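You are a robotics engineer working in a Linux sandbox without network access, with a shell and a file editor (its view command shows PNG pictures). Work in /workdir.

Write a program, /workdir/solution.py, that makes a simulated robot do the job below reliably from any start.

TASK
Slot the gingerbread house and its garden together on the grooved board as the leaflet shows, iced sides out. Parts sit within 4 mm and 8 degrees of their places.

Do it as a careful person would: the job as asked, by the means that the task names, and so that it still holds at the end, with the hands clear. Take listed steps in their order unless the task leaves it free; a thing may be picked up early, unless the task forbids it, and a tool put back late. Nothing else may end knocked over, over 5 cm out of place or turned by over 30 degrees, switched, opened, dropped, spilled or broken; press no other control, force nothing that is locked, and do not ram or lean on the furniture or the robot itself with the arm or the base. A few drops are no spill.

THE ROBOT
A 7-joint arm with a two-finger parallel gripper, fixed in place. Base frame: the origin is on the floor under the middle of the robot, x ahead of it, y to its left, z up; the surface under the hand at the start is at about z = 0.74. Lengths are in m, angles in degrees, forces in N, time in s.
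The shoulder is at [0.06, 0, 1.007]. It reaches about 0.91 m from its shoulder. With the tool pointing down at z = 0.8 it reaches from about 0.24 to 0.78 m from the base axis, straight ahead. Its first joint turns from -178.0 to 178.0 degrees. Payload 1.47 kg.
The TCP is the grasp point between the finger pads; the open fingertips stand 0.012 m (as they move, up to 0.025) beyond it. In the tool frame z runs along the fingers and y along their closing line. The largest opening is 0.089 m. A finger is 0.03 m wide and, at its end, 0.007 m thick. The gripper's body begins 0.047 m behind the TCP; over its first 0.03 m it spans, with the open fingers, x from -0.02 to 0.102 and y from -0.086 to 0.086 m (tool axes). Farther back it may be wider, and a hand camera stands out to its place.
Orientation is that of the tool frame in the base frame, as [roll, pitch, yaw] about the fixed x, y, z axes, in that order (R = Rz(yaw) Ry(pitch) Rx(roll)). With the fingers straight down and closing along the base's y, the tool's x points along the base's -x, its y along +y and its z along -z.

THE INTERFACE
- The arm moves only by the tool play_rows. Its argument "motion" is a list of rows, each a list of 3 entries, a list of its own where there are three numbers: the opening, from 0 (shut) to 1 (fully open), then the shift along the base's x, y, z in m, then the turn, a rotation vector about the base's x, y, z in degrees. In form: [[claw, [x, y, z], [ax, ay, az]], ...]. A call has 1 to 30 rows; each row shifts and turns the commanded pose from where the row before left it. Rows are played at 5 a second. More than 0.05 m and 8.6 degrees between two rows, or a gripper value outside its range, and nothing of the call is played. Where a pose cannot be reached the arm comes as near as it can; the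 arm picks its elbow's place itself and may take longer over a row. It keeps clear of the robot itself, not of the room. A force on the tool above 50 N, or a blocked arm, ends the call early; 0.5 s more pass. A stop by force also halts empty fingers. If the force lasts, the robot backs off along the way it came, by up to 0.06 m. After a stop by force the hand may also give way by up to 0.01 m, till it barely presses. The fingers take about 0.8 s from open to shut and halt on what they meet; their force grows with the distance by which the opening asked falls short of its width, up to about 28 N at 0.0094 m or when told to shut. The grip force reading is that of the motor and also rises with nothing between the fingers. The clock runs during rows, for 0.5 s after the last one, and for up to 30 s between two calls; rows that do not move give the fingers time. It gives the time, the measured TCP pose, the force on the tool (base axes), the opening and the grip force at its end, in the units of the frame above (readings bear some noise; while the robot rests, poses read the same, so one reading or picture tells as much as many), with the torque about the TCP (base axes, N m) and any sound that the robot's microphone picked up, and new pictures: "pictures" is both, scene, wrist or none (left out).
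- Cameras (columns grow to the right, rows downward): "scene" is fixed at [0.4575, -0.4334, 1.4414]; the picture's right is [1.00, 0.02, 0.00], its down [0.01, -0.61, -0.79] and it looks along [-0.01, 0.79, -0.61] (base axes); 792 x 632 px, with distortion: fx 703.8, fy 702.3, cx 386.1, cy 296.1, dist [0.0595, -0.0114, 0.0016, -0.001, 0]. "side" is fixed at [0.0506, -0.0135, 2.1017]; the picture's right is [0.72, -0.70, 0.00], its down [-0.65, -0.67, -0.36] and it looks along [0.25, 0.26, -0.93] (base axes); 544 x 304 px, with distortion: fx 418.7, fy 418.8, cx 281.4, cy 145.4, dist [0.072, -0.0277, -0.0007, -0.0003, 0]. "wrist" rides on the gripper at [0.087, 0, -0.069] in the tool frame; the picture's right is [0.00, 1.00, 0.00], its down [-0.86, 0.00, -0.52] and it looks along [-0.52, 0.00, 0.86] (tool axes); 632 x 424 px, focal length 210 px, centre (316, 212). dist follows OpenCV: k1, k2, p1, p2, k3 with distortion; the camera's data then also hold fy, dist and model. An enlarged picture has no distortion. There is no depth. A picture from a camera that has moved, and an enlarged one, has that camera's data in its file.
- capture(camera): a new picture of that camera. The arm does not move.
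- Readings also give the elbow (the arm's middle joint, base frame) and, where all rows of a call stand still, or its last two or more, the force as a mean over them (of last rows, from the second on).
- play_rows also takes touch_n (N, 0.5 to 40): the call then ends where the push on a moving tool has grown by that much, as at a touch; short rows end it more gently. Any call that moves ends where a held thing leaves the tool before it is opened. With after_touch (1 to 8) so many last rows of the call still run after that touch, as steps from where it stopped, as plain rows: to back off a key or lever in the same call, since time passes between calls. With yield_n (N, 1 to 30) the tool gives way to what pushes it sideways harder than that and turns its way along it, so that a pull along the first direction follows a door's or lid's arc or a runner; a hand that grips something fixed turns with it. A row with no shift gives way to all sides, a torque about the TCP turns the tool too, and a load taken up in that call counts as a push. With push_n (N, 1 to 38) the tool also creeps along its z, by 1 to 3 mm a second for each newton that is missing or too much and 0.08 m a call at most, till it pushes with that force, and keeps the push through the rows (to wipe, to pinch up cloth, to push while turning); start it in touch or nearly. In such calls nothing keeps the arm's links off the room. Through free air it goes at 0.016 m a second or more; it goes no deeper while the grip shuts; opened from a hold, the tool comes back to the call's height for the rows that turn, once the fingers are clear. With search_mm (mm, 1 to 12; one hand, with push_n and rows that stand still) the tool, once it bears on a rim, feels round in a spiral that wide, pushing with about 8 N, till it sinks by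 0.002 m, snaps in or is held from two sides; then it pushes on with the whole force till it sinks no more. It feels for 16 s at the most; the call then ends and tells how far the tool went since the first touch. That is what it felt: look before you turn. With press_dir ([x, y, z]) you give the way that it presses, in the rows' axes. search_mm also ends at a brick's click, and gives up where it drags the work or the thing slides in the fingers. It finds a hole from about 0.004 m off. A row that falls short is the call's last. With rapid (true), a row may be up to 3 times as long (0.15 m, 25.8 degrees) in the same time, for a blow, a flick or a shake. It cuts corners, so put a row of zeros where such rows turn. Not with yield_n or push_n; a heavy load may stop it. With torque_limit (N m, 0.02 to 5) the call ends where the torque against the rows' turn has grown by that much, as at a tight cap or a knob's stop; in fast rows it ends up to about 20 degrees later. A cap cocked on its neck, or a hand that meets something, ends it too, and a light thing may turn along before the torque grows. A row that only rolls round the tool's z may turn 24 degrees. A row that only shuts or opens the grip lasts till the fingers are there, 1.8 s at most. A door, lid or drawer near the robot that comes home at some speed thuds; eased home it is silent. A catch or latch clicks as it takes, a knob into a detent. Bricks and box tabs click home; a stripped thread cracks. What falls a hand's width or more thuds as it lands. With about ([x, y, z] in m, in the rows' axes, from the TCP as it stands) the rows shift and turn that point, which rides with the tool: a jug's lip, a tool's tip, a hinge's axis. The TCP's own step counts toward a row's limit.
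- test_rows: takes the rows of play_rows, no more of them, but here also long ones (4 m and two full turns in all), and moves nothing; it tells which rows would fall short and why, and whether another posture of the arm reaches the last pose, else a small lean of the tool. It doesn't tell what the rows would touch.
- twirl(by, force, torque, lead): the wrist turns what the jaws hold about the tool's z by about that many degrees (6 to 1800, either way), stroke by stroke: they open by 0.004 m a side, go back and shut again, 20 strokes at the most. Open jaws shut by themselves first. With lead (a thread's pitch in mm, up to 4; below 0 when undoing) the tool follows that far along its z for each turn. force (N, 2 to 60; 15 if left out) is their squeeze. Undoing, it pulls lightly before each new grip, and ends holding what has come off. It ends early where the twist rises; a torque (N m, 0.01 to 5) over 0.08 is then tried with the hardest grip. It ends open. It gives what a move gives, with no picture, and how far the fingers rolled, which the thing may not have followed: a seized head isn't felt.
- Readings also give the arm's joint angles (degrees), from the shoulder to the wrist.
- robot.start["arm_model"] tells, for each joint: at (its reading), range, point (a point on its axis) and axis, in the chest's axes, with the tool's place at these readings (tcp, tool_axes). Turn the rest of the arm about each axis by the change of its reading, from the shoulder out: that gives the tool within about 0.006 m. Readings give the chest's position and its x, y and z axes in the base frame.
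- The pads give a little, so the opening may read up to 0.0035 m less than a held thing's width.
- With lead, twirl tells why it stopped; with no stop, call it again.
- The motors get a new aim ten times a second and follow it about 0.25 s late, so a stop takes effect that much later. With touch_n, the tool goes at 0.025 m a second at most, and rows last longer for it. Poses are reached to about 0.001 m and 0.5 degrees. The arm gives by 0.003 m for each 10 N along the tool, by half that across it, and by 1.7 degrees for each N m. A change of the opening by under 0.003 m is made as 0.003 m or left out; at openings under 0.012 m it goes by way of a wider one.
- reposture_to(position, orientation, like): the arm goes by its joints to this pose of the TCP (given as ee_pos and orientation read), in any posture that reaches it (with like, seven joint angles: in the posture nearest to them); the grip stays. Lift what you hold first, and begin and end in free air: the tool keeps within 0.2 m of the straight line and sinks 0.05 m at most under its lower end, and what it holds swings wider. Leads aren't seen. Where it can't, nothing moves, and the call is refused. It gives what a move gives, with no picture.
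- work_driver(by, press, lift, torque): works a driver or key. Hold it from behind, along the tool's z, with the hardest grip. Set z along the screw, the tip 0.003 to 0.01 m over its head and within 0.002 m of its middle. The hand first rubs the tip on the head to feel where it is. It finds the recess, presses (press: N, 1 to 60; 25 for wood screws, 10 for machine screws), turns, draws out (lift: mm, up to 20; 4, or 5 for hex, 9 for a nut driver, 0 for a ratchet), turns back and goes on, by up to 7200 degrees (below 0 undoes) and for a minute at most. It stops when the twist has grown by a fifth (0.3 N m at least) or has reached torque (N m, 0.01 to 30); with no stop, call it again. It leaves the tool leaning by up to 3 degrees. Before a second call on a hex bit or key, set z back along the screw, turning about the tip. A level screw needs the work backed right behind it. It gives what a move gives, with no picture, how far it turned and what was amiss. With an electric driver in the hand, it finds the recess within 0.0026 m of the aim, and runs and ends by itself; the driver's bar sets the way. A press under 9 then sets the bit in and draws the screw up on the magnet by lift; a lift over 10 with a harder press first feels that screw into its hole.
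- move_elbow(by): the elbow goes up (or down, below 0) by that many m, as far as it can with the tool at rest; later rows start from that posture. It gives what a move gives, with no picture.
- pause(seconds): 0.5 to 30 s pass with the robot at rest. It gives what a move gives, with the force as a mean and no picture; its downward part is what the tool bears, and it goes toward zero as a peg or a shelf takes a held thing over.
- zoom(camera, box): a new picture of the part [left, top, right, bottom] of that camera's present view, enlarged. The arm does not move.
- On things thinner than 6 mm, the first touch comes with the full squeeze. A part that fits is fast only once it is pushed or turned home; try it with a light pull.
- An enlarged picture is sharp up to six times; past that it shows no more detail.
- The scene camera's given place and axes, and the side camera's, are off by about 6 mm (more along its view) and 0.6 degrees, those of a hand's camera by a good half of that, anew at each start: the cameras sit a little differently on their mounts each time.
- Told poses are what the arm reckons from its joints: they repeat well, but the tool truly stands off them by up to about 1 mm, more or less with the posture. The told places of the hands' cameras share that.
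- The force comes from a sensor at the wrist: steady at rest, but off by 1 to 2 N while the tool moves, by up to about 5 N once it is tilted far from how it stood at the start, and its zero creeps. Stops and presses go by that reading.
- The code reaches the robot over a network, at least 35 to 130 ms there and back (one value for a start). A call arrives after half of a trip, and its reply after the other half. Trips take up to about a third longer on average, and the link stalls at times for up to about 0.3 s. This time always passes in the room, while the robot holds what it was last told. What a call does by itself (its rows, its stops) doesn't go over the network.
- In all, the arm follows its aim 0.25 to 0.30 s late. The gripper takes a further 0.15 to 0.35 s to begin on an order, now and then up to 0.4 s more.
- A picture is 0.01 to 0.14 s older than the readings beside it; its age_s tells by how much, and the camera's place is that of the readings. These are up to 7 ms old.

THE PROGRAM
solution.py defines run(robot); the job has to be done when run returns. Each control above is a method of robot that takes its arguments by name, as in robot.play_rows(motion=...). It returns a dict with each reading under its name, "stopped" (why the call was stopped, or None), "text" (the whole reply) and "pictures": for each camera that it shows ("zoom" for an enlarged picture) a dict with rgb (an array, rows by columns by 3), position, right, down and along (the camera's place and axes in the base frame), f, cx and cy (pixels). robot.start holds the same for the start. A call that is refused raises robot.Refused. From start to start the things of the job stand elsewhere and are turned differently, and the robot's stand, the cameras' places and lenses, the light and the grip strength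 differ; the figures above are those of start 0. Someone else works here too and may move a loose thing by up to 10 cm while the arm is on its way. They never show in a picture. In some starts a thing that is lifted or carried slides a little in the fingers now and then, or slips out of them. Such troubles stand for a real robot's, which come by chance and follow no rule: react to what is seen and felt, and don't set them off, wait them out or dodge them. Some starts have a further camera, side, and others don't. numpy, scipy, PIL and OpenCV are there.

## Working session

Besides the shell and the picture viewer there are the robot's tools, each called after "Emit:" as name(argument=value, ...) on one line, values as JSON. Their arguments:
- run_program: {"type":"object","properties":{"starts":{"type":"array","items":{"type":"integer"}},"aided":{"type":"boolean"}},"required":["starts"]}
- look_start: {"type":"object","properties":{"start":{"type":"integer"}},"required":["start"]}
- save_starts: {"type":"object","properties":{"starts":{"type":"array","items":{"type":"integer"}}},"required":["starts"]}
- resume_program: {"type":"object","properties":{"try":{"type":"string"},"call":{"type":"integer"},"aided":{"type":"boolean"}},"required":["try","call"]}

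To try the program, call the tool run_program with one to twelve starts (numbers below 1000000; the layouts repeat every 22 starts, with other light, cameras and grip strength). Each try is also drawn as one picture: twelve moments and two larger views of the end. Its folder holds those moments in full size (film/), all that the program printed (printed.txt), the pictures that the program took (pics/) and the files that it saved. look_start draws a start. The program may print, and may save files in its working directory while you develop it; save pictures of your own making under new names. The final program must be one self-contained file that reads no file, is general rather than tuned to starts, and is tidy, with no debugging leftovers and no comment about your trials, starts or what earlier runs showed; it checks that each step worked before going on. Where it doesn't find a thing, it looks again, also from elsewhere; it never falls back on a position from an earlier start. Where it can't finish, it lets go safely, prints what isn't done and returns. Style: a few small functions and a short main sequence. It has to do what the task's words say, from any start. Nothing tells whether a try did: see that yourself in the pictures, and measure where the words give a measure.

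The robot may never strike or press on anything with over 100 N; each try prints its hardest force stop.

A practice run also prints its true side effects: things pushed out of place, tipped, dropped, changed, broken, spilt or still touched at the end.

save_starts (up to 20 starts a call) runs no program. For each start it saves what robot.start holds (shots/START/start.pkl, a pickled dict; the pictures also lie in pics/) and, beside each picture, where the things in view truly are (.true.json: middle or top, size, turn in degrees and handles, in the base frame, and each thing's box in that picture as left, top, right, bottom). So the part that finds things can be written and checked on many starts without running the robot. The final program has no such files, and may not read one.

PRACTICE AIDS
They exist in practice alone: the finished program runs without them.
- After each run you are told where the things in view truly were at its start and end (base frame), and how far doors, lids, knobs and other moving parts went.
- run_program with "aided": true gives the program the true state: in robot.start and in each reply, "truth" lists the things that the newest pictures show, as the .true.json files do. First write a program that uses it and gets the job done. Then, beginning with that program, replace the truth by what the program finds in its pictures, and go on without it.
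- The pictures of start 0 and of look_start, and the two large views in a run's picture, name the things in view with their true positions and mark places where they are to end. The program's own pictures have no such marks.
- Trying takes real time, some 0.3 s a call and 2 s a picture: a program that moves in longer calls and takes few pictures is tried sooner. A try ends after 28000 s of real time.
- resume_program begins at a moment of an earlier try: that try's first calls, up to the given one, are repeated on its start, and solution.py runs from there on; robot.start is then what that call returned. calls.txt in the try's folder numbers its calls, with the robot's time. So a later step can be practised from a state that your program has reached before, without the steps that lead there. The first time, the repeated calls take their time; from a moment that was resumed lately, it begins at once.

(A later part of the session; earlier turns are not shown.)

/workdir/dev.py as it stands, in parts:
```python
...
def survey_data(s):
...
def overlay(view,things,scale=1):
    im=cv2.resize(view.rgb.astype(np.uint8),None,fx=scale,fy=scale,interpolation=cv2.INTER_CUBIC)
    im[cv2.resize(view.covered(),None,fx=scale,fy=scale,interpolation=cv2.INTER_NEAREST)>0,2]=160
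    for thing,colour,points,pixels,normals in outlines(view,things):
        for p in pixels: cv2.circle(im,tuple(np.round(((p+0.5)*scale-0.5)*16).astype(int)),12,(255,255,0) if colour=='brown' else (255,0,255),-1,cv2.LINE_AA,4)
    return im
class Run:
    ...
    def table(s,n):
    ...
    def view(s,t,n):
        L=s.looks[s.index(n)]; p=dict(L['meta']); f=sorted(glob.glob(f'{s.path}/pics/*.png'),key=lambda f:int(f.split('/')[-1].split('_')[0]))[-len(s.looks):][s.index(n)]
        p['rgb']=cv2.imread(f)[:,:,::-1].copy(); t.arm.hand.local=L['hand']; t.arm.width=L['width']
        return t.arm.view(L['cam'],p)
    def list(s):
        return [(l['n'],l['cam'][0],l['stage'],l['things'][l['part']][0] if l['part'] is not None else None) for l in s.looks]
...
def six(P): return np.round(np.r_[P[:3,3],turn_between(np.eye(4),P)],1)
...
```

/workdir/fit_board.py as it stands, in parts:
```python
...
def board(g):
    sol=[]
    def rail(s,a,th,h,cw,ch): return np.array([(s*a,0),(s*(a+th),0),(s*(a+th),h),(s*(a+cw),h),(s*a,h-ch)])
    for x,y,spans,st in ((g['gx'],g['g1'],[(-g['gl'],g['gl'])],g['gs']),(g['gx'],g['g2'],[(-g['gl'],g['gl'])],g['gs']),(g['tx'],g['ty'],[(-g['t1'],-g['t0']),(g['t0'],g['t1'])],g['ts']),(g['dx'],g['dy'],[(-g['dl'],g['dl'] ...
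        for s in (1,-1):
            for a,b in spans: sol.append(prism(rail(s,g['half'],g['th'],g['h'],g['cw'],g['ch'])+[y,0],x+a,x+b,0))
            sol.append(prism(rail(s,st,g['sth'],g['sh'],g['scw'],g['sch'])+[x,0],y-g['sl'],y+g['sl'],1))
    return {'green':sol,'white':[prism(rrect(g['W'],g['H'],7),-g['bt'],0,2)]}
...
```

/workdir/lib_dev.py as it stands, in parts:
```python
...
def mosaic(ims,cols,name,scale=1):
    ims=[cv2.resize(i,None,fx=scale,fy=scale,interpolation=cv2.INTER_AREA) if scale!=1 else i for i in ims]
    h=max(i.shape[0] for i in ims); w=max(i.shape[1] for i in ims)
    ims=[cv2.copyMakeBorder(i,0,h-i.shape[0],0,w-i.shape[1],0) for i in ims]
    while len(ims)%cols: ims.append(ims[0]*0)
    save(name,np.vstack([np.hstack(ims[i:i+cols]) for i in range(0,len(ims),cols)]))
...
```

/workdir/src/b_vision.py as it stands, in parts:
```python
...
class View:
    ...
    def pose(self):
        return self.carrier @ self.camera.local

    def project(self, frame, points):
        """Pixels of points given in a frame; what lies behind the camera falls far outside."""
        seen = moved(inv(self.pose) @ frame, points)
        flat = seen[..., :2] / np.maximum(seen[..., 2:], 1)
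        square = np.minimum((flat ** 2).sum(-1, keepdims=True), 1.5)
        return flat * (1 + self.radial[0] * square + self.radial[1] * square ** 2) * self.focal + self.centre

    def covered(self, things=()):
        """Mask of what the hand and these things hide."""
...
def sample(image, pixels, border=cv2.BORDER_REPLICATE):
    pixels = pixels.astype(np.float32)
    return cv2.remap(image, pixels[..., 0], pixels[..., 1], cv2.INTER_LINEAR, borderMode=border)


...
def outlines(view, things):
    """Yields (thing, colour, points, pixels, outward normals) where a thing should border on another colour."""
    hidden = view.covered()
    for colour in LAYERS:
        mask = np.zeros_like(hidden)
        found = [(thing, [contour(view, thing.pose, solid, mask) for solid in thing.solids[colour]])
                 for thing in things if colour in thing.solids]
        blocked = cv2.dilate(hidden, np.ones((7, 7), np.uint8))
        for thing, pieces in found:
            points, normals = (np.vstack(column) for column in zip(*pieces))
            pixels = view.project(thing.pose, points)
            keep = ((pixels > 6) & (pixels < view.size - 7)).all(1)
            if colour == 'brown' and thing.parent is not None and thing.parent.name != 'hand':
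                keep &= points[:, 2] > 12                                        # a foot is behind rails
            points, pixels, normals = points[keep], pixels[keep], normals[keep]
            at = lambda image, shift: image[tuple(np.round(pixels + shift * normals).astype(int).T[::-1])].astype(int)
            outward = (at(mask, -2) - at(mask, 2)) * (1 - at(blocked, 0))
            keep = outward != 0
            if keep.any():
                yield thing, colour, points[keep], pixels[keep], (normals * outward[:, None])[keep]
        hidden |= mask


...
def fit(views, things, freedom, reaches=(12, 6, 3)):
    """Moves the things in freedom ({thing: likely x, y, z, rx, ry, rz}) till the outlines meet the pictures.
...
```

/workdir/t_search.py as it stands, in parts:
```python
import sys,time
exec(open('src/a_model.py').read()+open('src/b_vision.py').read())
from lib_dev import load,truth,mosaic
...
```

Emit:
run_program(starts=[0,1,4], aided=true)

```text
start 0: the program ran to its end; ended at 576 s after 244 calls; force stops 0; side effects: none; picture: runs/014_start0/film.png
truly, at the start (base frame, m): grooved board middle [0.391, 0.315, 0.749], turned -143.0 degrees; gingerbread fence middle [0.159, 0.476, 0.767], turned -26.0 degrees; gingerbread dog middle [0.185, 0.526, 0.778], turned -26.0 degrees; gingerbread wall middle [0.209, 0.577, 0.787], turned -26.0 degrees; gingerbread roof middle [0.234, 0.628, 0.79], turned -26.0 degrees; gingerbread door gable middle [0.259, 0.678, 0.815], turned -26.0 degrees; gingerbread fence middle [0.578, 0.054, 0.767], turned -45.0 degrees; gingerbread short tree middle [0.616, 0.091, 0.781], turned -45.0 degrees; gingerbread tall tree middle [0.654, 0.128, 0.797], turned -45.0 degrees; gingerbread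 wall middle [0.692, 0.165, 0.787], turned -45.0 degrees; gingerbread roof middle [0.73, 0.202, 0.79], turned -45.0 degrees; gingerbread window gable middle [0.767, 0.24, 0.815], turned -45.0 degrees; gingerbread chimney middle [0.364, 0.514, 0.762], turned -51.0 degrees; cooling rack middle [0.673, 0.147, 0.75], turned -45.0 degrees
truly, at the end (base frame, m): grooved board middle [0.391, 0.315, 0.749], turned -143.0 degrees; gingerbread fence middle [0.427, 0.441, 0.769], turned -143.0 degrees; gingerbread dog middle [0.281, 0.296, 0.78], turned -143.0 degrees; gingerbread wall middle [0.475, 0.348, 0.789], turned 127.0 degrees; gingerbread roof middle [0.469, 0.344, 0.855], turned 127.0 degrees; gingerbread door gable middle [0.417, 0.357, 0.817], turned -143.0 degrees; gingerbread fence middle [0.331, 0.371, 0.769], turned -143.0 degrees; gingerbread short tree middle [0.34, 0.222, 0.783], turned -143.0 degrees; gingerbread tall tree middle [0.339, 0.222, 0.799], turned -53.0 degrees; gingerbread wall middle [0.408, 0.299, 0.789], turned -53.0 degrees; gingerbread roof middle [0.416, 0.302, 0.855], turned -53.0 degrees; gingerbread window gable middle [0.467, 0.289, 0.817], turned 36.0 degrees; gingerbread chimney middle [0.457, 0.304, 0.901], turned 37.0 degrees; cooling rack middle [0.209, 0.577, 0.75], turned -26.0 degrees; cooling rack middle [0.673, 0.147, 0.75], turned -45.0 degrees

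start 1: the program ran to its end; ended at 561 s after 233 calls; force stops 0; side effects: none; picture: runs/014_start1/film.png
truly, at the start (base frame, m): grooved board middle [0.504, 0.338, 0.749], turned -63.0 degrees; gingerbread fence middle [0.239, 0.452, 0.767], turned -35.0 degrees; gingerbread dog middle [0.272, 0.497, 0.778], turned -35.0 degrees; gingerbread wall middle [0.304, 0.544, 0.787], turned -35.0 degrees; gingerbread roof middle [0.336, 0.59, 0.79], turned -35.0 degrees; gingerbread door gable middle [0.369, 0.636, 0.815], turned -35.0 degrees; gingerbread fence middle [0.596, 0.044, 0.767], turned -57.0 degrees; gingerbread short tree middle [0.641, 0.073, 0.781], turned -57.0 degrees; gingerbread tall tree middle [0.685, 0.102, 0.797], turned -57.0 degrees; gingerbread wall middle [0.73, 0.13, 0.787], turned -57.0 degrees; gingerbread roof middle [0.774, 0.159, 0.79], turned -57.0 degrees; gingerbread window gable middle [0.819, 0.188, 0.815], turned -57.0 degrees; gingerbread chimney middle [0.152, 0.435, 0.762], turned 103.0 degrees; cooling rack middle [0.304, 0.544, 0.75], turned -35.0 degrees
truly, at the end (base frame, m): grooved board middle [0.504, 0.338, 0.749], turned -63.0 degrees; gingerbread fence middle [0.386, 0.395, 0.769], turned -63.0 degrees; gingerbread dog middle [0.505, 0.225, 0.78], turned -63.0 degrees; gingerbread wall middle [0.486, 0.427, 0.789], turned -153.0 degrees; gingerbread roof middle [0.491, 0.42, 0.855], turned -153.0 degrees; gingerbread door gable middle [0.468, 0.37, 0.817], turned -63.0 degrees; gingerbread fence middle [0.44, 0.288, 0.769], turned -63.0 degrees; gingerbread short tree middle [0.587, 0.27, 0.783], turned -63.0 degrees; gingerbread tall tree middle [0.586, 0.27, 0.799],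 turned 27.0 degrees; gingerbread wall middle [0.524, 0.351, 0.789], turned 27.0 degrees; gingerbread roof middle [0.522, 0.359, 0.855], turned 27.0 degrees; gingerbread window gable middle [0.543, 0.408, 0.817], turned 117.0 degrees; gingerbread chimney middle [0.529, 0.401, 0.902], turned 117.0 degrees; cooling rack middle [0.707, 0.116, 0.75], turned -57.0 degrees; cooling rack middle [0.304, 0.544, 0.75], turned -35.0 degrees; leaflet middle [0.75, 0.55, 0.873], turned -46.0 degrees
Not done: the hand was stopped on its way

start 4: the program ran to its end; ended at 568 s after 230 calls; force stops 0; side effects: none; picture: runs/014_start4/film.png
truly, at the start (base frame, m): grooved board middle [0.457, 0.459, 0.749], turned 42.0 degrees; gingerbread fence middle [0.183, 0.477, 0.767], turned -30.0 degrees; gingerbread dog middle [0.211, 0.525, 0.778], turned -30.0 degrees; gingerbread wall middle [0.238, 0.575, 0.787], turned -30.0 degrees; gingerbread roof middle [0.266, 0.624, 0.79], turned -30.0 degrees; gingerbread door gable middle [0.293, 0.673, 0.815], turned -30.0 degrees; gingerbread fence middle [0.561, 0.11, 0.767], turned -38.0 degrees; gingerbread short tree middle [0.594, 0.152, 0.781], turned -38.0 degrees; gingerbread tall tree middle [0.626, 0.194, 0.797], turned -38.0 degrees; gingerbread wall middle [0.659, 0.236, 0.787], turned -38.0 degrees; gingerbread roof middle [0.691, 0.278, 0.79], turned -38.0 degrees; gingerbread window gable middle [0.724, 0.32, 0.815], turned -38.0 degrees; gingerbread chimney middle [0.439, 0.703, 0.762], turned 179.0 degrees; cooling rack middle [0.238, 0.575, 0.75], turned -30.0 degrees
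truly, at the end (base frame, m): grooved board middle [0.457, 0.459, 0.749], turned 42.0 degrees; gingerbread fence middle [0.432, 0.329, 0.769], turned 42.0 degrees; gingerbread dog middle [0.566, 0.489, 0.78], turned 42.0 degrees; gingerbread wall middle [0.376, 0.421, 0.789], turned -48.0 degrees; gingerbread roof middle [0.383, 0.424, 0.855], turned -48.0 degrees; gingerbread door gable middle [0.435, 0.417, 0.817], turned 42.0 degrees; gingerbread fence middle [0.522, 0.41, 0.769], turned 42.0 degrees; gingerbread short tree middle [0.5, 0.556, 0.783], turned 42.0 degrees; gingerbread tall tree middle [0.5, 0.556, 0.799], turned 132.0 degrees; gingerbread wall middle [0.439, 0.476, 0.789], turned 132.0 degrees; gingerbread roof middle [0.433, 0.471, 0.855], turned 132.0 degrees; gingerbread window gable middle [0.38, 0.479, 0.817], turned -139.0 degrees; gingerbread chimney middle [0.391, 0.467, 0.901], turned -138.0 degrees; leaflet middle [0.717, 0.652, 0.873], turned -45.0 degrees; cooling rack middle [0.642, 0.215, 0.75], turned -38.0 degrees; cooling rack middle [0.237, 0.574, 0.75], turned -30.0 degrees
```

```bash
cd /workdir && cat runs/014_start0/dev.log; echo; grep -E "==|SLID|!|placed|recog" runs/014_start1/dev.log | cut -c1-150 | paste -sd' ' | fold -w 220; tail -5 runs/014_start1/dev.log;  grep -E "SLID|!|recog" runs/014_start4/dev.log
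```

```text
survey n=16 board [390.9 315.7 749.8 0.0 -0.1 -143.1] cam [-0.5 -0.7 -6.0 -0.2 -0.0 0.1]
== window gable n=16
  track window gable 0.96 true-est [-0.4 -0.3 -0.5] yaw 0 tilt 0
  held [-5.9 0.0 99.3 -0.0 -30.0 -0.0] w 6.1 aim err [0.4 -0.3 -0.0] t 64.0
  track board 0.85 true-est [-0.6 0.5 0.2] yaw 0 tilt 0
  touch n=29 [0.3 -0.2 0.3 0.0 -0.0 -0.2] F [0.1 -0.1 1.0] t 80.3
  placed true-est [-0.6 -0.8 -0.4] yaw 0 tilt 0
== door gable n=33
  track door gable 0.92 true-est [0.8 0.1 -0.5] yaw 0 tilt 0
  held [5.8 -0.0 104.5 31.3 -0.0 177.3] w 5.8 aim err [0.3 0.4 -0.3] t 102.8
  track board 0.79 true-est [0.3 -0.1 -0.3] yaw -0 tilt 0
  touch n=46 [-1.1 0.3 0.1 0.2 0.1 0.3] F [0.5 0.1 0.7] t 120.5
  placed true-est [-0.3 0.9 -0.3] yaw 0 tilt 0
== wall n=50
  track wall 0.96 true-est [0.7 -0.3 -0.0] yaw 0 tilt 0
  held [-4.9 0.0 71.3 -0.0 0.0 0.0] w 6.1 aim err [-0.2 0.1 -0.5] t 141.0
  track board 0.76 true-est [0.1 0.0 0.3] yaw 0 tilt 0
  touch n=64 [0.1 -0.6 0.0 -0.0 -0.1 -0.1] F [0.4 0.5 0.4] t 168.5
  placed true-est [0.2 -0.1 0.1] yaw 0 tilt 0
== wall n=68
  track wall 0.92 true-est [-0.7 0.1 0.0] yaw 0 tilt 0
  held [-5.3 -0.0 71.8 -0.0 -0.0 180.0] w 6.1 aim err [-0.3 0.6 -0.2] t 187.8
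  track board 0.66 true-est [-0.9 -0.6 0.2] yaw 0 tilt 0
  touch n=81 [-0.3 0.7 0.1 0.1 0.0 0.1] F [0.2 -1.1 0.4] t 210.7
  placed true-est [-1.0 1.0 0.1] yaw 0 tilt 0
== roof n=85
  track roof 0.99 true-est [1.0 0.5 -0.5] yaw 0 tilt 0
  held [-0.0 0.0 57.5 -0.0 0.0 0.0] w 5.8 aim err [0.0 -0.2 -0.6] t 234.4
  track board 0.87 true-est [0.6 -0.1 0.3] yaw 0 tilt 14
  touch n=98 [0.5 -0.2 -1.1 0.1 -0.0 -0.1] F [0.2 0.4 1.5] t 251.8
  placed true-est [1.1 1.0 -0.3] yaw 0 tilt 45
== roof n=104
  track roof 0.96 true-est [1.5 -0.0 -0.5] yaw 1 tilt 0
  held [-0.5 0.0 60.4 -0.0 -10.0 -0.0] w 5.1 aim err [-0.1 0.3 0.3] t 279.3
  track board 0.79 true-est [0.9 0.6 0.4] yaw 0 tilt 14
  touch n=116 [0.2 0.8 -1.3 -0.2 0.2 -0.0] F [0.0 -0.9 0.8] t 292.6
  placed true-est [0.6 0.7 -0.5] yaw 0 tilt 45
== chimney n=122
  recognise chimney True [417.1 541.8 740.0]
  track chimney None true-est [-0.2 0.1 0.2] yaw -0 tilt 0
  track chimney 1.00 true-est [0.5 0.2 0.2] yaw 0 tilt 0
  held [0.6 0.0 40.8 -0.0 0.0 0.0] w 23.7 aim err [0.3 -0.1 -0.1] t 331.5
  track board 0.88 true-est [-0.1 -0.2 -0.3] yaw 0 tilt 0
  no touch n=138 [0.4 0.5 -2.3 0.1 -0.0 -0.1] F [-0.8 -0.0 1.8] t 346.2
  placed true-est [0.9 0.5 -2.0] yaw 0 tilt 0
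== short tree n=142
  recognise rack True [673.0 147.2 748.0]
  track short tree None true-est [-0.1 -0.6 0.0] yaw 0 tilt 0
  recognise rack True [673.2 147.2 748.0]
  track short tree None true-est [-0.3 -0.7 0.0] yaw 0 tilt 0
  track short tree 0.59 true-est [0.1 -0.4 0.0] yaw 0 tilt 0
  held [20.9 -0.0 42.9 31.3 -0.0 177.3] w 5.1 aim err [0.5 -0.1 -0.5] t 379.4
  track board 0.88 true-est [0.1 -0.1 0.0] yaw 0 tilt 0
  touch n=159 [-0.8 0.4 0.1 0.2 0.0 -0.2] F [0.9 -0.2 1.3] t 395.2
  placed true-est [-0.2 0.2 0.1] yaw 0 tilt 0
== tall tree n=163
  track tall tree 0.60 true-est [-0.5 0.2 0.0] yaw 0 tilt 0
  held [25.4 -0.0 60.1 -0.0 -0.0 180.0] w 6.1 aim err [0.1 -0.2 -0.1] t 420.9
  track board 0.94 true-est [-0.1 -0.3 0.3] yaw -0 tilt 0
  touch n=177 [0.0 0.4 0.4 -0.2 -0.1 0.1] F [-0.2 -0.7 0.9] t 441.0
  placed true-est [-0.6 -0.1 0.1] yaw -0 tilt 0
== fence n=181
  track fence 0.56 true-est [-0.3 -0.9 0.0] yaw 0 tilt 0
  held [-17.2 -0.0 39.7 -15.7 -0.0 179.3] w 6.1 aim err [-0.2 0.5 0.2] t 461.2
  track board 0.74 true-est [-0.1 0.1 0.1] yaw 0 tilt 4
  touch n=194 [-0.7 0.4 7.0 0.2 0.1 0.0] F [0.9 -0.0 1.6] t 478.0
  touch n=197 [-0.3 1.0 6.9 0.1 0.1 0.0] F [1.2 -0.6 1.2] t 481.2
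  touch n=200 [-0.5 -0.8 7.1 0.1 0.1 0.0] F [1.2 -0.0 1.7] t 484.6
  touch n=203 [1.5 -0.0 6.9 0.1 0.1 0.0] F [0.9 -0.6 1.3] t 488.0
  touch n=206 [-3.1 -0.3 0.1 0.1 0.2 -0.0] F [-0.3 -0.2 1.5] t 491.8
  placed true-est [-3.5 0.5 0.2] yaw -0 tilt 0
== fence n=210
  track fence 0.64 true-est [-0.5 -0.4 0.0] yaw 0 tilt 0
  held [17.1 -0.0 40.2 15.7 -0.0 179.3] w 6.1 aim err [0.0 -0.0 -0.2] t 514.1
  track board 0.89 true-est [-0.7 -0.1 0.3] yaw -0 tilt 4
  touch n=223 [0.2 -0.3 0.0 0.1 -0.2 -0.1] F [1.0 -0.2 1.6] t 530.4
  placed true-est [-0.4 -0.2 0.2] yaw 0 tilt 0
== dog n=227
  track dog 0.64 true-est [-1.0 -0.3 0.0] yaw 0 tilt 0
  held [12.5 -0.0 41.6 15.7 -0.0 179.3] w 5.8 aim err [-0.1 0.1 -0.7] t 553.4
  track board 0.92 true-est [-1.5 -0.3 0.3] yaw 0 tilt 0
  touch n=240 [-0.4 -0.6 -0.0 0.0 -0.1 0.1] F [1.2 0.1 2.5] t 570.8
  placed true-est [-2.0 0.2 0.2] yaw 0 tilt 0

  recognise chimney False [0.0 0.0 740.0]   recognise chimney False [0.0 0.0 740.0] == window gable n=28   placed true-est [-0.6 0.2 -0.4] yaw 0 tilt 0 == door gable n=45    ! 51 stopped in row 30: the held thing left th
e tool; the commanded pose is now the measured on ['heard: thud'] t 144.5 == wall n=52   placed true-est [0.1 -0.8 0.0] yaw 0 tilt 0 == wall n=70   placed true-est [-1.4 -0.1 -0.0] yaw 0 tilt 0 == roof n=89   SLID [-1.8 
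2.7 -13.2]   placed true-est [-0.7 0.8 -0.6] yaw 0 tilt 45 == roof n=108   placed true-est [0.3 0.7 -0.8] yaw 0 tilt 45 == chimney n=127   placed true-est [0.5 -0.1 -1.1] yaw -180 tilt 0 == short tree n=143   placed true
-est [-0.7 0.1 0.0] yaw 0 tilt 0 == tall tree n=161   SLID [1.1 0.6 -1.9]   placed true-est [-2.3 -0.1 -0.0] yaw 0 tilt 0 == fence n=178   SLID [-0.4 1.4 -3.8]   placed true-est [-2.4 -0.3 -0.2] yaw -0 tilt 0 == fence n=
200   placed true-est [0.5 1.1 -0.2] yaw 0 tilt 0 == dog n=217   placed true-est [-0.3 1.0 -0.1] yaw -0 tilt 0
  track dog 0.69 true-est [0.7 0.6 -0.0] yaw 0 tilt 0
  held [10.1 0.0 40.7 -0.0 0.0 0.0] w 5.3 aim err [0.2 -0.0 0.0] t 541.4
  track board 0.89 true-est [0.4 -0.2 0.2] yaw -0 tilt 0
  touch n=229 [-0.4 0.4 -0.0 0.1 0.0 -0.2] F [0.3 -0.4 0.6] t 556.4
  placed true-est [-0.3 1.0 -0.1] yaw -0 tilt 0
  SLID [0.2 0.2 -6.3]
   ! 129 stopped in row 3: the held thing left the tool; the commanded pose is now the measured one [] t 335.6
```

View /workdir/runs/014_start0/film.png

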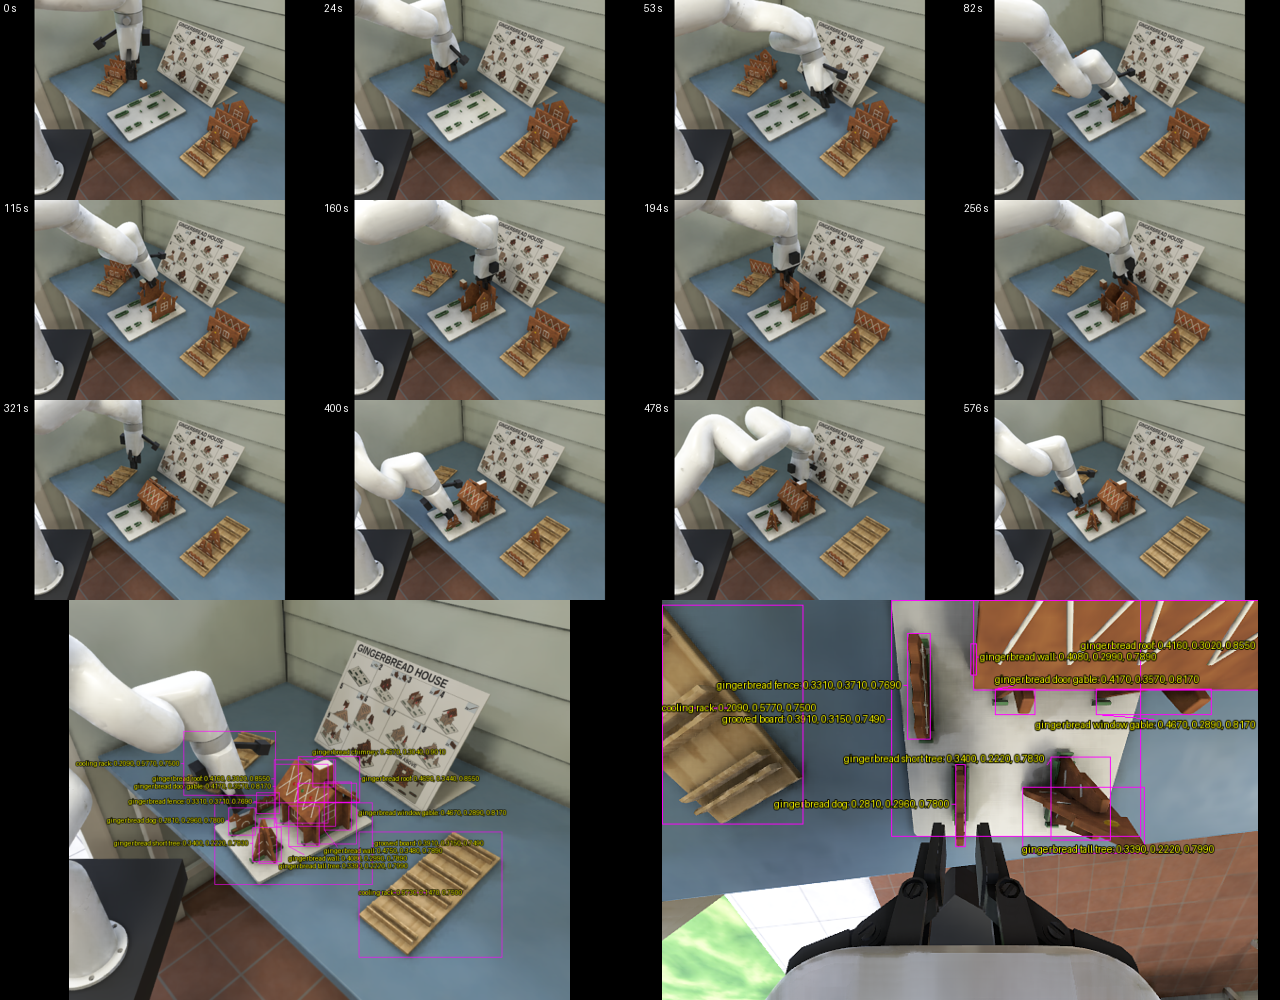

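```bash
cd /workdir && grep -A12 "== fence" runs/014_start4/dev.log | grep -E "==|touch|placed|track board"; grep -A9 "== fence" runs/014_start1/dev.log | grep -E "==|touch|placed|track board"; grep -E "==|placed" runs/014_start4/dev.log | paste - - | cut -c1-100; cat lib_dev.py; python -c "
from dev import *
print(Run('014_start0').list())"
```

```text
== fence n=180
  track board 0.92 true-est [-0.5 -0.1 -0.1] yaw 0 tilt 4
  touch n=193 [0.6 -0.1 0.1 -0.1 0.1 -0.2] F [-0.2 1.4 1.6] t 489.3
  placed true-est [-0.7 0.2 0.4] yaw 0 tilt 0
== fence n=197
  track board 0.92 true-est [1.0 0.2 0.6] yaw 0 tilt 4
  touch n=209 [0.5 0.3 0.2 -0.1 -0.1 -0.2] F [-0.2 0.9 1.1] t 524.6
  placed true-est [0.9 0.7 0.5] yaw -0 tilt 0
== dog n=213
  track board 0.76 true-est [1.0 0.0 0.9] yaw -0 tilt 0
  no touch n=226 [1.1 0.3 0.3 0.0 -0.1 -0.1] F [-1.5 0.6 4.6] t 563.0
  placed true-est [1.1 0.5 0.4] yaw 0 tilt 0
== fence n=178
  track board 0.63 true-est [-1.4 0.0 -3.8] yaw 0 tilt 6
  touch n=190 [-0.3 0.6 7.6 -0.1 -0.0 -0.1] F [-0.1 -0.6 0.0] t 475.2
  touch n=193 [0.2 0.9 8.3 -0.1 -0.0 -0.1] F [0.1 -0.7 0.1] t 478.5
  touch n=196 [-1.6 -1.5 2.1 0.0 0.2 0.0] F [-2.5 0.6 0.2] t 482.4
  placed true-est [-2.4 -0.3 -0.2] yaw -0 tilt 0
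== fence n=200
  track board 0.89 true-est [1.5 0.5 -0.2] yaw -1 tilt 4
  touch n=213 [-0.9 0.3 -0.3 0.0 -0.1 -0.2] F [-0.9 -1.0 1.5] t 521.6
  placed true-est [0.5 1.1 -0.2] yaw 0 tilt 0
== dog n=217
  track board 0.89 true-est [0.4 -0.2 0.2] yaw -0 tilt 0
== window gable n=16	  placed true-est [0.3 0.0 -0.3] yaw 0 tilt 0
== door gable n=32	  placed true-est [1.4 0.6 -0.2] yaw 0 tilt 0
== wall n=49	  placed true-est [-1.3 1.3 0.2] yaw 0 tilt 0
== wall n=67	  placed true-est [0.4 -0.8 0.3] yaw 0 tilt 0
== roof n=87	  placed true-est [0.8 1.3 0.2] yaw 0 tilt 45
== roof n=105	  placed true-est [0.7 -0.1 -1.2] yaw 0 tilt 45
== chimney n=124	  placed true-est [1.1 0.4 -1.9] yaw -180 tilt 0
== short tree n=142	  placed true-est [1.1 0.0 0.3] yaw 0 tilt 0
== tall tree n=159	  placed true-est [-0.8 1.2 0.3] yaw 0 tilt 0
== fence n=180	  placed true-est [-0.7 0.2 0.4] yaw 0 tilt 0
== fence n=197	  placed true-est [0.9 0.7 0.5] yaw -0 tilt 0
== dog n=213	  placed true-est [1.1 0.5 0.4] yaw 0 tilt 0
import pickle, json, numpy as np, cv2
def load(s):
    return pickle.load(open(f'/workdir/shots/{s}/start.pkl','rb'))
def truth(s):
    out={}
    import glob
    L=[]
    for f in glob.glob(f'/workdir/shots/{s}/pics/*.true.json'):
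        for t in json.load(open(f))['things']:
            key=(t['name'],tuple(t['centre']))
            out[key]=t
    return list(out.values())
def pic(path):
    d=json.load(open(path.replace('.png','.json')))
    d={k:(np.array(v) if isinstance(v,list) else v) for k,v in d.items()}
    d['rgb']=cv2.imread(path)[:,:,::-1].copy()
    return d
def proj(c,P):
    P=np.asarray(P,float)
    Q=P-c['position']
    x=Q@c['right'];y=Q@c['down'];z=Q@c['along']
    x=x/z;y=y/z
    if 'dist' in c:
        k1,k2,p1,p2,k3=c['dist']
        r2=x*x+y*y
        f=1+k1*r2+k2*r2*r2+k3*r2**3
        x,y=x*f+2*p1*x*y+p2*(r2+2*x*x), y*f+p1*(r2+2*y*y)+2*p2*x*y
    return np.stack([c['f']*x+c['cx'],c.get('fy',c['f'])*y+c['cy']],-1)
def save(name,im):
    cv2.imwrite('/workdir/pics/'+name+'.png',im[:,:,::-1] if im.ndim==3 else im)
def mosaic(ims,cols,name,scale=1):
    ims=[cv2.resize(i,None,fx=scale,fy=scale,interpolation=cv2.INTER_AREA) if scale!=1 else i for i in ims]
    h=max(i.shape[0] for i in ims); w=max(i.shape[1] for i in ims)
    ims=[cv2.copyMakeBorder(i,0,h-i.shape[0],0,w-i.shape[1],0) for i in ims]
    while len(ims)%cols: ims.append(ims[0]*0)
    save(name,np.vstack([np.hstack(ims[i:i+cols]) for i in range(0,len(ims),cols)]))
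def rectify(c,O,ex,ey,xr,yr,ppm,grid=10,flipy=True):
    """xr,yr in mm; ppm px per mm"""
    xs=np.arange(xr[0],xr[1],1/ppm); ys=np.arange(yr[1],yr[0],-1/ppm)
    X,Y=np.meshgrid(xs,ys)
    P=np.array(O)+X[...,None]*1e-3*np.array(ex)+Y[...,None]*1e-3*np.array(ey)
    q=proj(c,P).astype(np.float32)
    im=cv2.remap(c['rgb'],q[...,0],q[...,1],cv2.INTER_CUBIC)
    if grid:
        ov=im.copy()
        for x in range(int(np.ceil(xr[0]/grid))*grid,int(xr[1]),grid):
            u=int(round((x-xr[0])*ppm)); cv2.line(ov,(u,0),(u,im.shape[0]),(255,255,0),1)
        for y in range(int(np.ceil(yr[0]/grid))*grid,int(yr[1]),grid):
            v=int(round((yr[1]-y)*ppm)); cv2.line(ov,(0,v),(im.shape[1],v),(255,255,0),1)
        im=cv2.addWeighted(im,0.75,ov,0.25,0)
        for x in range(int(np.ceil(xr[0]/grid))*grid,int(xr[1]),grid):
            u=int(round((x-xr[0])*ppm)); cv2.putText(im,str(x),(u+1,10),0,0.33,(255,255,0))
        for y in range(int(np.ceil(yr[0]/grid))*grid,int(yr[1]),grid):
            v=int(round((yr[1]-y)*ppm)); cv2.putText(im,str(y),(0,v-1),0,0.33,(255,255,0))
    return im
[(2, 'w', None, None), (4, 'w', None, None), (6, 'w', None, None), (7, 's', None, None), (10, 'w', None, None), (12, 'w', None, None), (14, 'w', None, None), (16, 'w', None, None), (19, 'w', 'take', 'window gable'), (25, 'w', 'carry', 'window gable'), (26, 's', 'carry', 'window gable'), (32, 'w', 'placed', 'window gable'), (33, 's', 'placed', 'window gable'), (36, 'w', 'take', 'door gable'), (42, 'w', 'carry', 'door gable'), (43, 's', 'carry', 'door gable'), (49, 'w', 'placed', 'door gable'), (50, 's', 'placed', 'door gable'), (52, 'w', 'take', 'wall'), (58, 'w', 'carry', 'wall'), (59, 's', 'carry', 'wall'), (67, 'w', 'placed', 'wall'), (68, 's', 'placed', 'wall'), (70, 'w', 'take', 'wall'),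 (75, 'w', 'carry', 'wall'), (76, 's', 'carry', 'wall'), (84, 'w', 'placed', 'wall'), (85, 's', 'placed', 'wall'), (88, 'w', 'take', 'roof'), (94, 'w', 'carry', 'roof'), (95, 's', 'carry', 'roof'), (103, 'w', 'placed', 'roof'), (104, 's', 'placed', 'roof'), (107, 'w', 'take', 'roof'), (112, 'w', 'carry', 'roof'), (113, 's', 'carry', 'roof'), (121, 'w', 'placed', 'roof'), (122, 's', 'placed', 'roof'), (125, 'w', 'take', 'chimney'), (128, 'w', 'take', 'chimney'), (134, 'w', 'carry', 'chimney'), (135, 's', 'carry', 'chimney'), (141, 'w', 'placed', 'chimney'), (142, 's', 'placed', 'chimney'), (145, 'w', 'take', 'short tree'), (147, 'w', 'take', 'short tree'), (149, 'w', 'take', 'short tree'), (155, 'w', 'carry', 'short tree'), (156, 's', 'carry', 'short tree'), (162, 'w', 'placed', 'short tree'), (163, 's', 'placed', 'short tree'), (166, 'w', 'take', 'tall tree'), (172, 'w', 'carry', 'tall tree'), (173, 's', 'carry', 'tall tree'), (180, 'w', 'placed', 'tall tree'), (181, 's', 'placed', 'tall tree'), (184, 'w', 'take', 'fence'), (190, 'w', 'carry', 'fence'), (191, 's', 'carry', 'fence'), (209, 'w', 'placed', 'fence'), (210, 's', 'placed', 'fence'), (213, 'w', 'take', 'fence'), (219, 'w', 'carry', 'fence'), (220, 's', 'carry', 'fence'), (226, 'w', 'placed', 'fence'), (227, 's', 'placed', 'fence'), (230, 'w', 'take', 'dog'), (236, 'w', 'carry', 'dog'), (237, 's', 'carry', 'dog'), (243, 'w', 'placed', 'dog'), (244, 's', 'placed', 'dog')]
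```

```bash
cd /workdir && cat > t_v.py <<'E'
from dev import *
ims=[]
for run,n in (('014_start0',190),('014_start1',None)):
    R=Run(run)
    if n is None: n=[l[0] for l in R.list() if l[2]=='carry' and l[3]=='fence'][0]
    t,part=R.table(n); v=R.view(t,n); b=t.board.pose
    t0,_=R.table(R.list()[8][0]); print('first',six(t0.board.pose),'before',six(b))
    print(fit([v],t.things,{t.board:(3,3,0,0,0,2)})[t.board],six(t.board.pose))
    ims.append(overlay(v,t.things,2)[:700,150:1100])
mosaic(ims,1,'v')
E
python t_v.py
```

```text
first [ 390.9  315.7  749.8    0.    -0.1 -143.1] before [ 390.1  316.7  749.8    0.    -0.1 -142.6]
0.7403846153846154 [ 388.2  312.2  749.8    0.    -0.1 -143. ]
first [503.9 338.2 750.1  -0.1   0.  -63.3] before [503.7 338.4 750.1  -0.1   0.  -63.3]
0.6339285714285714 [506.7 336.5 750.1  -0.1   0.  -62.6]
```

View /workdir/pics/v.png

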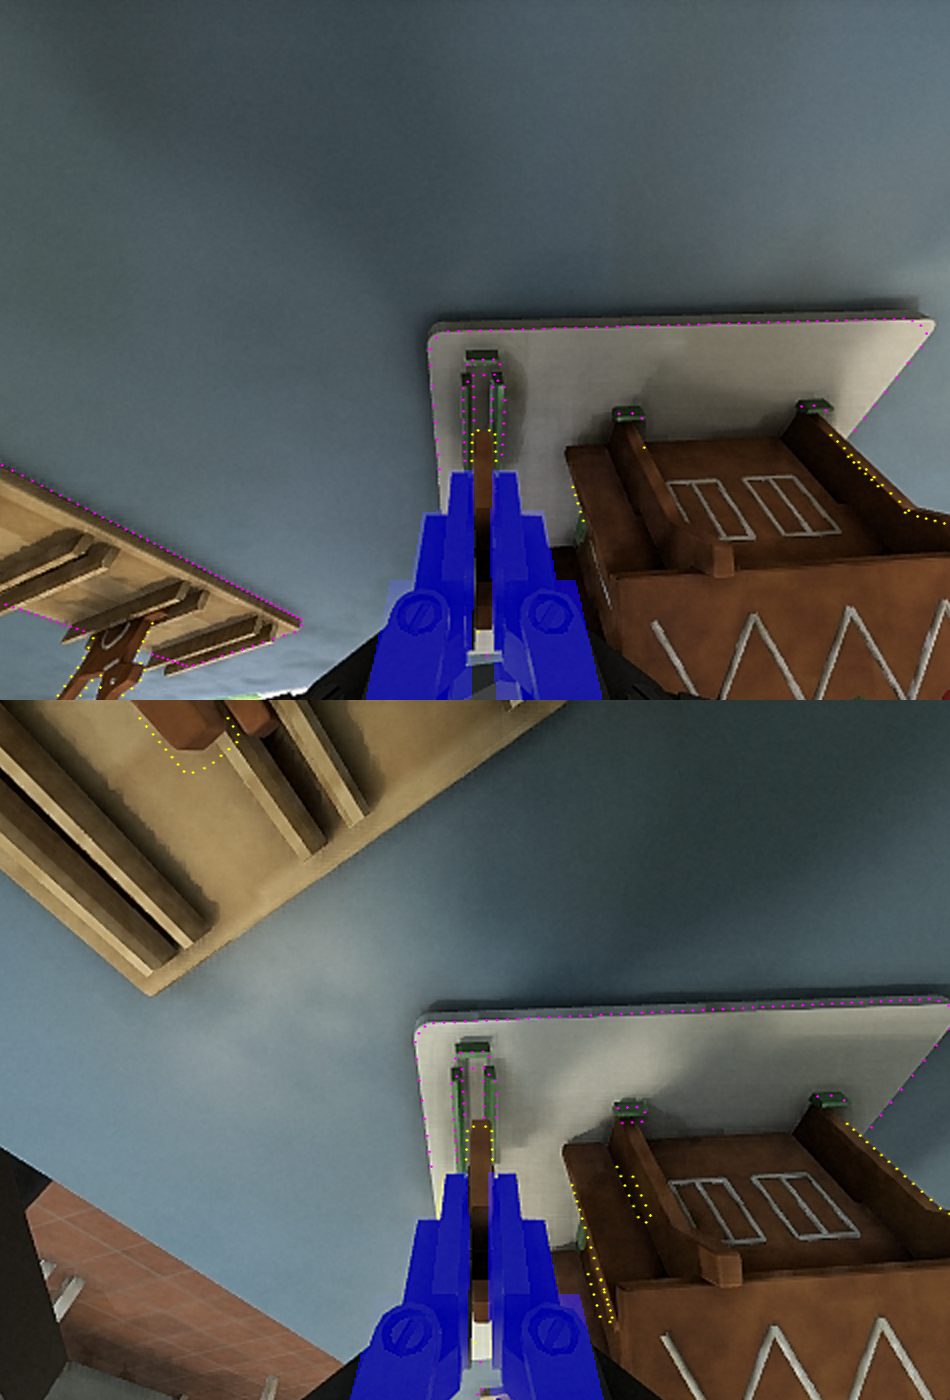

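```bash
cd /workdir && python - <<'E'
s=open('src/b_vision.py').read()
s=s.replace('''                keep &= points[:, 2] > 12                                        # a foot is behind rails
''','''                keep &= points[:, 2] > 12                                        # a foot is behind rails
            if colour == 'white':
                keep &= points[:, 2] > -1                                        # the board's side may lie in shade
''')
open('src/b_vision.py','w').write(s)
E
cat > t_v.py <<'E'
from dev import *
for run in ('014_start0','014_start1','014_start4'):
    R=Run(run); t0,_=R.table(R.list()[8][0]); out=[]
    for n,c,st,nm in R.list():
        if st=='carry' and c=='w':
            t,part=R.table(n); v=R.view(t,n); t.board.local=t0.board.local
            m=fit([v],t.things,{t.board:(3,3,0,0,0,2)})[t.board]
            e=six(inv(t0.board.pose@pose(*(inv(t0.board.pose)@part.pose)[:2,3]))@t.board.pose@pose(*(inv(t0.board.pose)@part.pose)[:2,3]))
            out.append('%.1f,%.1f(%.1f)'%(e[0],e[1],m))
    print(' '.join(out))
m=R.start['arm_model']
print({k:v for k,v in m.items() if k!='joints'} if isinstance(m,dict) else m)
for j in m.get('joints',[]): print(j)
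ims=[]
for s in (0,1,2,3,5,6,7,8):
    arm,V,tr=survey_data(s)
    vs=[v for k in V for v in V[k] if k!='start' and v.size[0]==632 and v.pose[2,3]>1050]
    g=np.dstack(np.meshgrid(np.arange(-200,1000,4),np.arange(1000,-300,-4)))
    acc=0;w=0
    for v in vs:
        p=v.project(pose(z=740),np.insert(g,2,0,2)); c=sample(1-v.covered().astype(np.float32),p,cv2.BORDER_CONSTANT)[...,None]
        acc=acc+sample(v.rgb,p)*c; w=w+c
    im=(acc/(w+1e-6)).astype(np.uint8).copy()
    for r in (400,600,800): cv2.circle(im,(65,250),r//4,(255,255,0),1)
    ims.append(im)
mosaic(ims,4,'v')
E
python t_v.py
```

```text
0.1,0.1(0.8) 0.3,-0.4(0.8) 0.4,-0.1(0.8) 0.3,-0.3(0.7) 0.2,-0.2(0.9) -0.5,-0.2(0.9) -0.0,-0.4(0.9) -0.3,0.1(0.9) -0.4,-0.5(0.9) -1.5,-0.2(0.6) 0.1,0.0(0.9) -0.3,-0.3(0.9)Traceback (most recent call last):
  File "/workdir/t_v.py", line 8, in <module>
    e=six(inv(t0.board.pose@pose(*(inv(t0.board.pose)@part.pose)[:2,3]))@t.board.pose@pose(*(inv(t0.board.pose)@part.pose)[:2,3]))
                                                      ^^^^^^^^^
AttributeError: 'NoneType' object has no attribute 'pose'
```

View /workdir/pics/v.png

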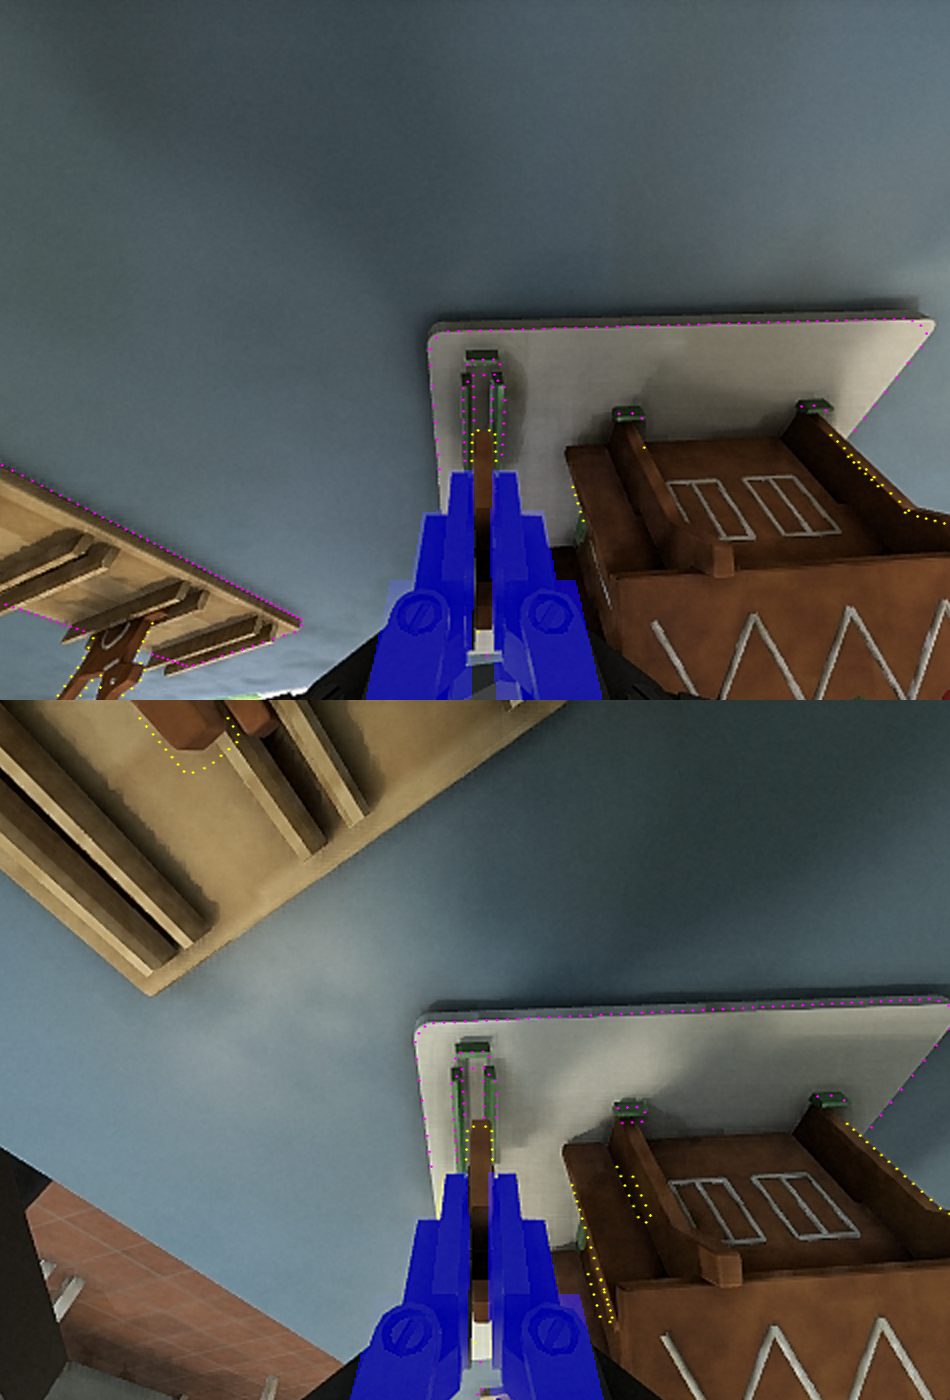

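```bash
cd /workdir && sed -i "s/if st=='carry' and c=='w':/if st=='carry' and c=='w' and nm:/" t_v.py && python t_v.py
```

```text
0.1,0.1(0.8) 0.3,-0.4(0.8) 0.4,-0.1(0.8) 0.3,-0.3(0.7) 0.2,-0.2(0.9) -0.5,-0.2(0.9) -0.0,-0.4(0.9) -0.3,0.1(0.9) -0.4,-0.5(0.9) -1.5,-0.2(0.6) 0.1,0.0(0.9) -0.3,-0.3(0.9)
0.2,0.3(0.9) 0.0,0.3(0.8) 0.6,0.0(0.7) -0.4,0.6(0.6) 0.1,0.0(0.6) -0.2,0.6(0.9) 1.0,-0.2(0.9) -0.5,0.6(0.7) -0.5,0.1(0.9) 0.6,-0.7(0.9) -1.1,-0.6(0.8)
0.2,0.0(1.0) 0.2,0.0(1.0) 0.3,0.8(0.9) 0.5,0.7(0.9) 0.2,0.1(0.9) 0.1,0.0(0.9) 0.4,0.6(0.9) 0.1,-0.1(0.9) 0.3,-0.1(0.9) 0.5,0.5(0.9) -0.1,0.1(0.9) -2.9,-0.2(0.5)
{'at': [89.19, 3.88, 0.2, 104.32, -0.01, 71.8, -90.57], 'range': [[-175.0, 175.0], [-116.0, 118.0], [-175.0, 175.0], [-3.0, 181.0], [-175.0, 175.0], [-95.0, 178.0], [-175.0, 175.0]], 'point': [[0.06, 0.0, 0.0], [0.06, 0.0, 0.0], [0.0603, 0.0198, 0.2923], [0.0608, 0.0722, 0.2888], [0.0645, 0.4218, 0.2554], [0.0645, 0.4218, 0.2554], [0.0653, 0.4977, 0.1584]], 'axis': [[0.0, 0.0, 1.0], [-0.9999, 0.0141, 0.0], [0.001, 0.0677, 0.9977], [-0.9999, 0.0106, 0.0002], [0.01, 0.9499, -0.3124], [-0.9999, 0.0106, 0.0001], [-0.0001, -0.0001, -1.0]], 'slides': [False, False, False, False, False, False, False], 'tcp': [0.0653, 0.4977, 0.0086], 'tool_axes': [[-1.0, 0.0007, 0.0001], [0.0007, 1.0, -0.0001], [-0.0001, -0.0001, -1.0]]}
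```

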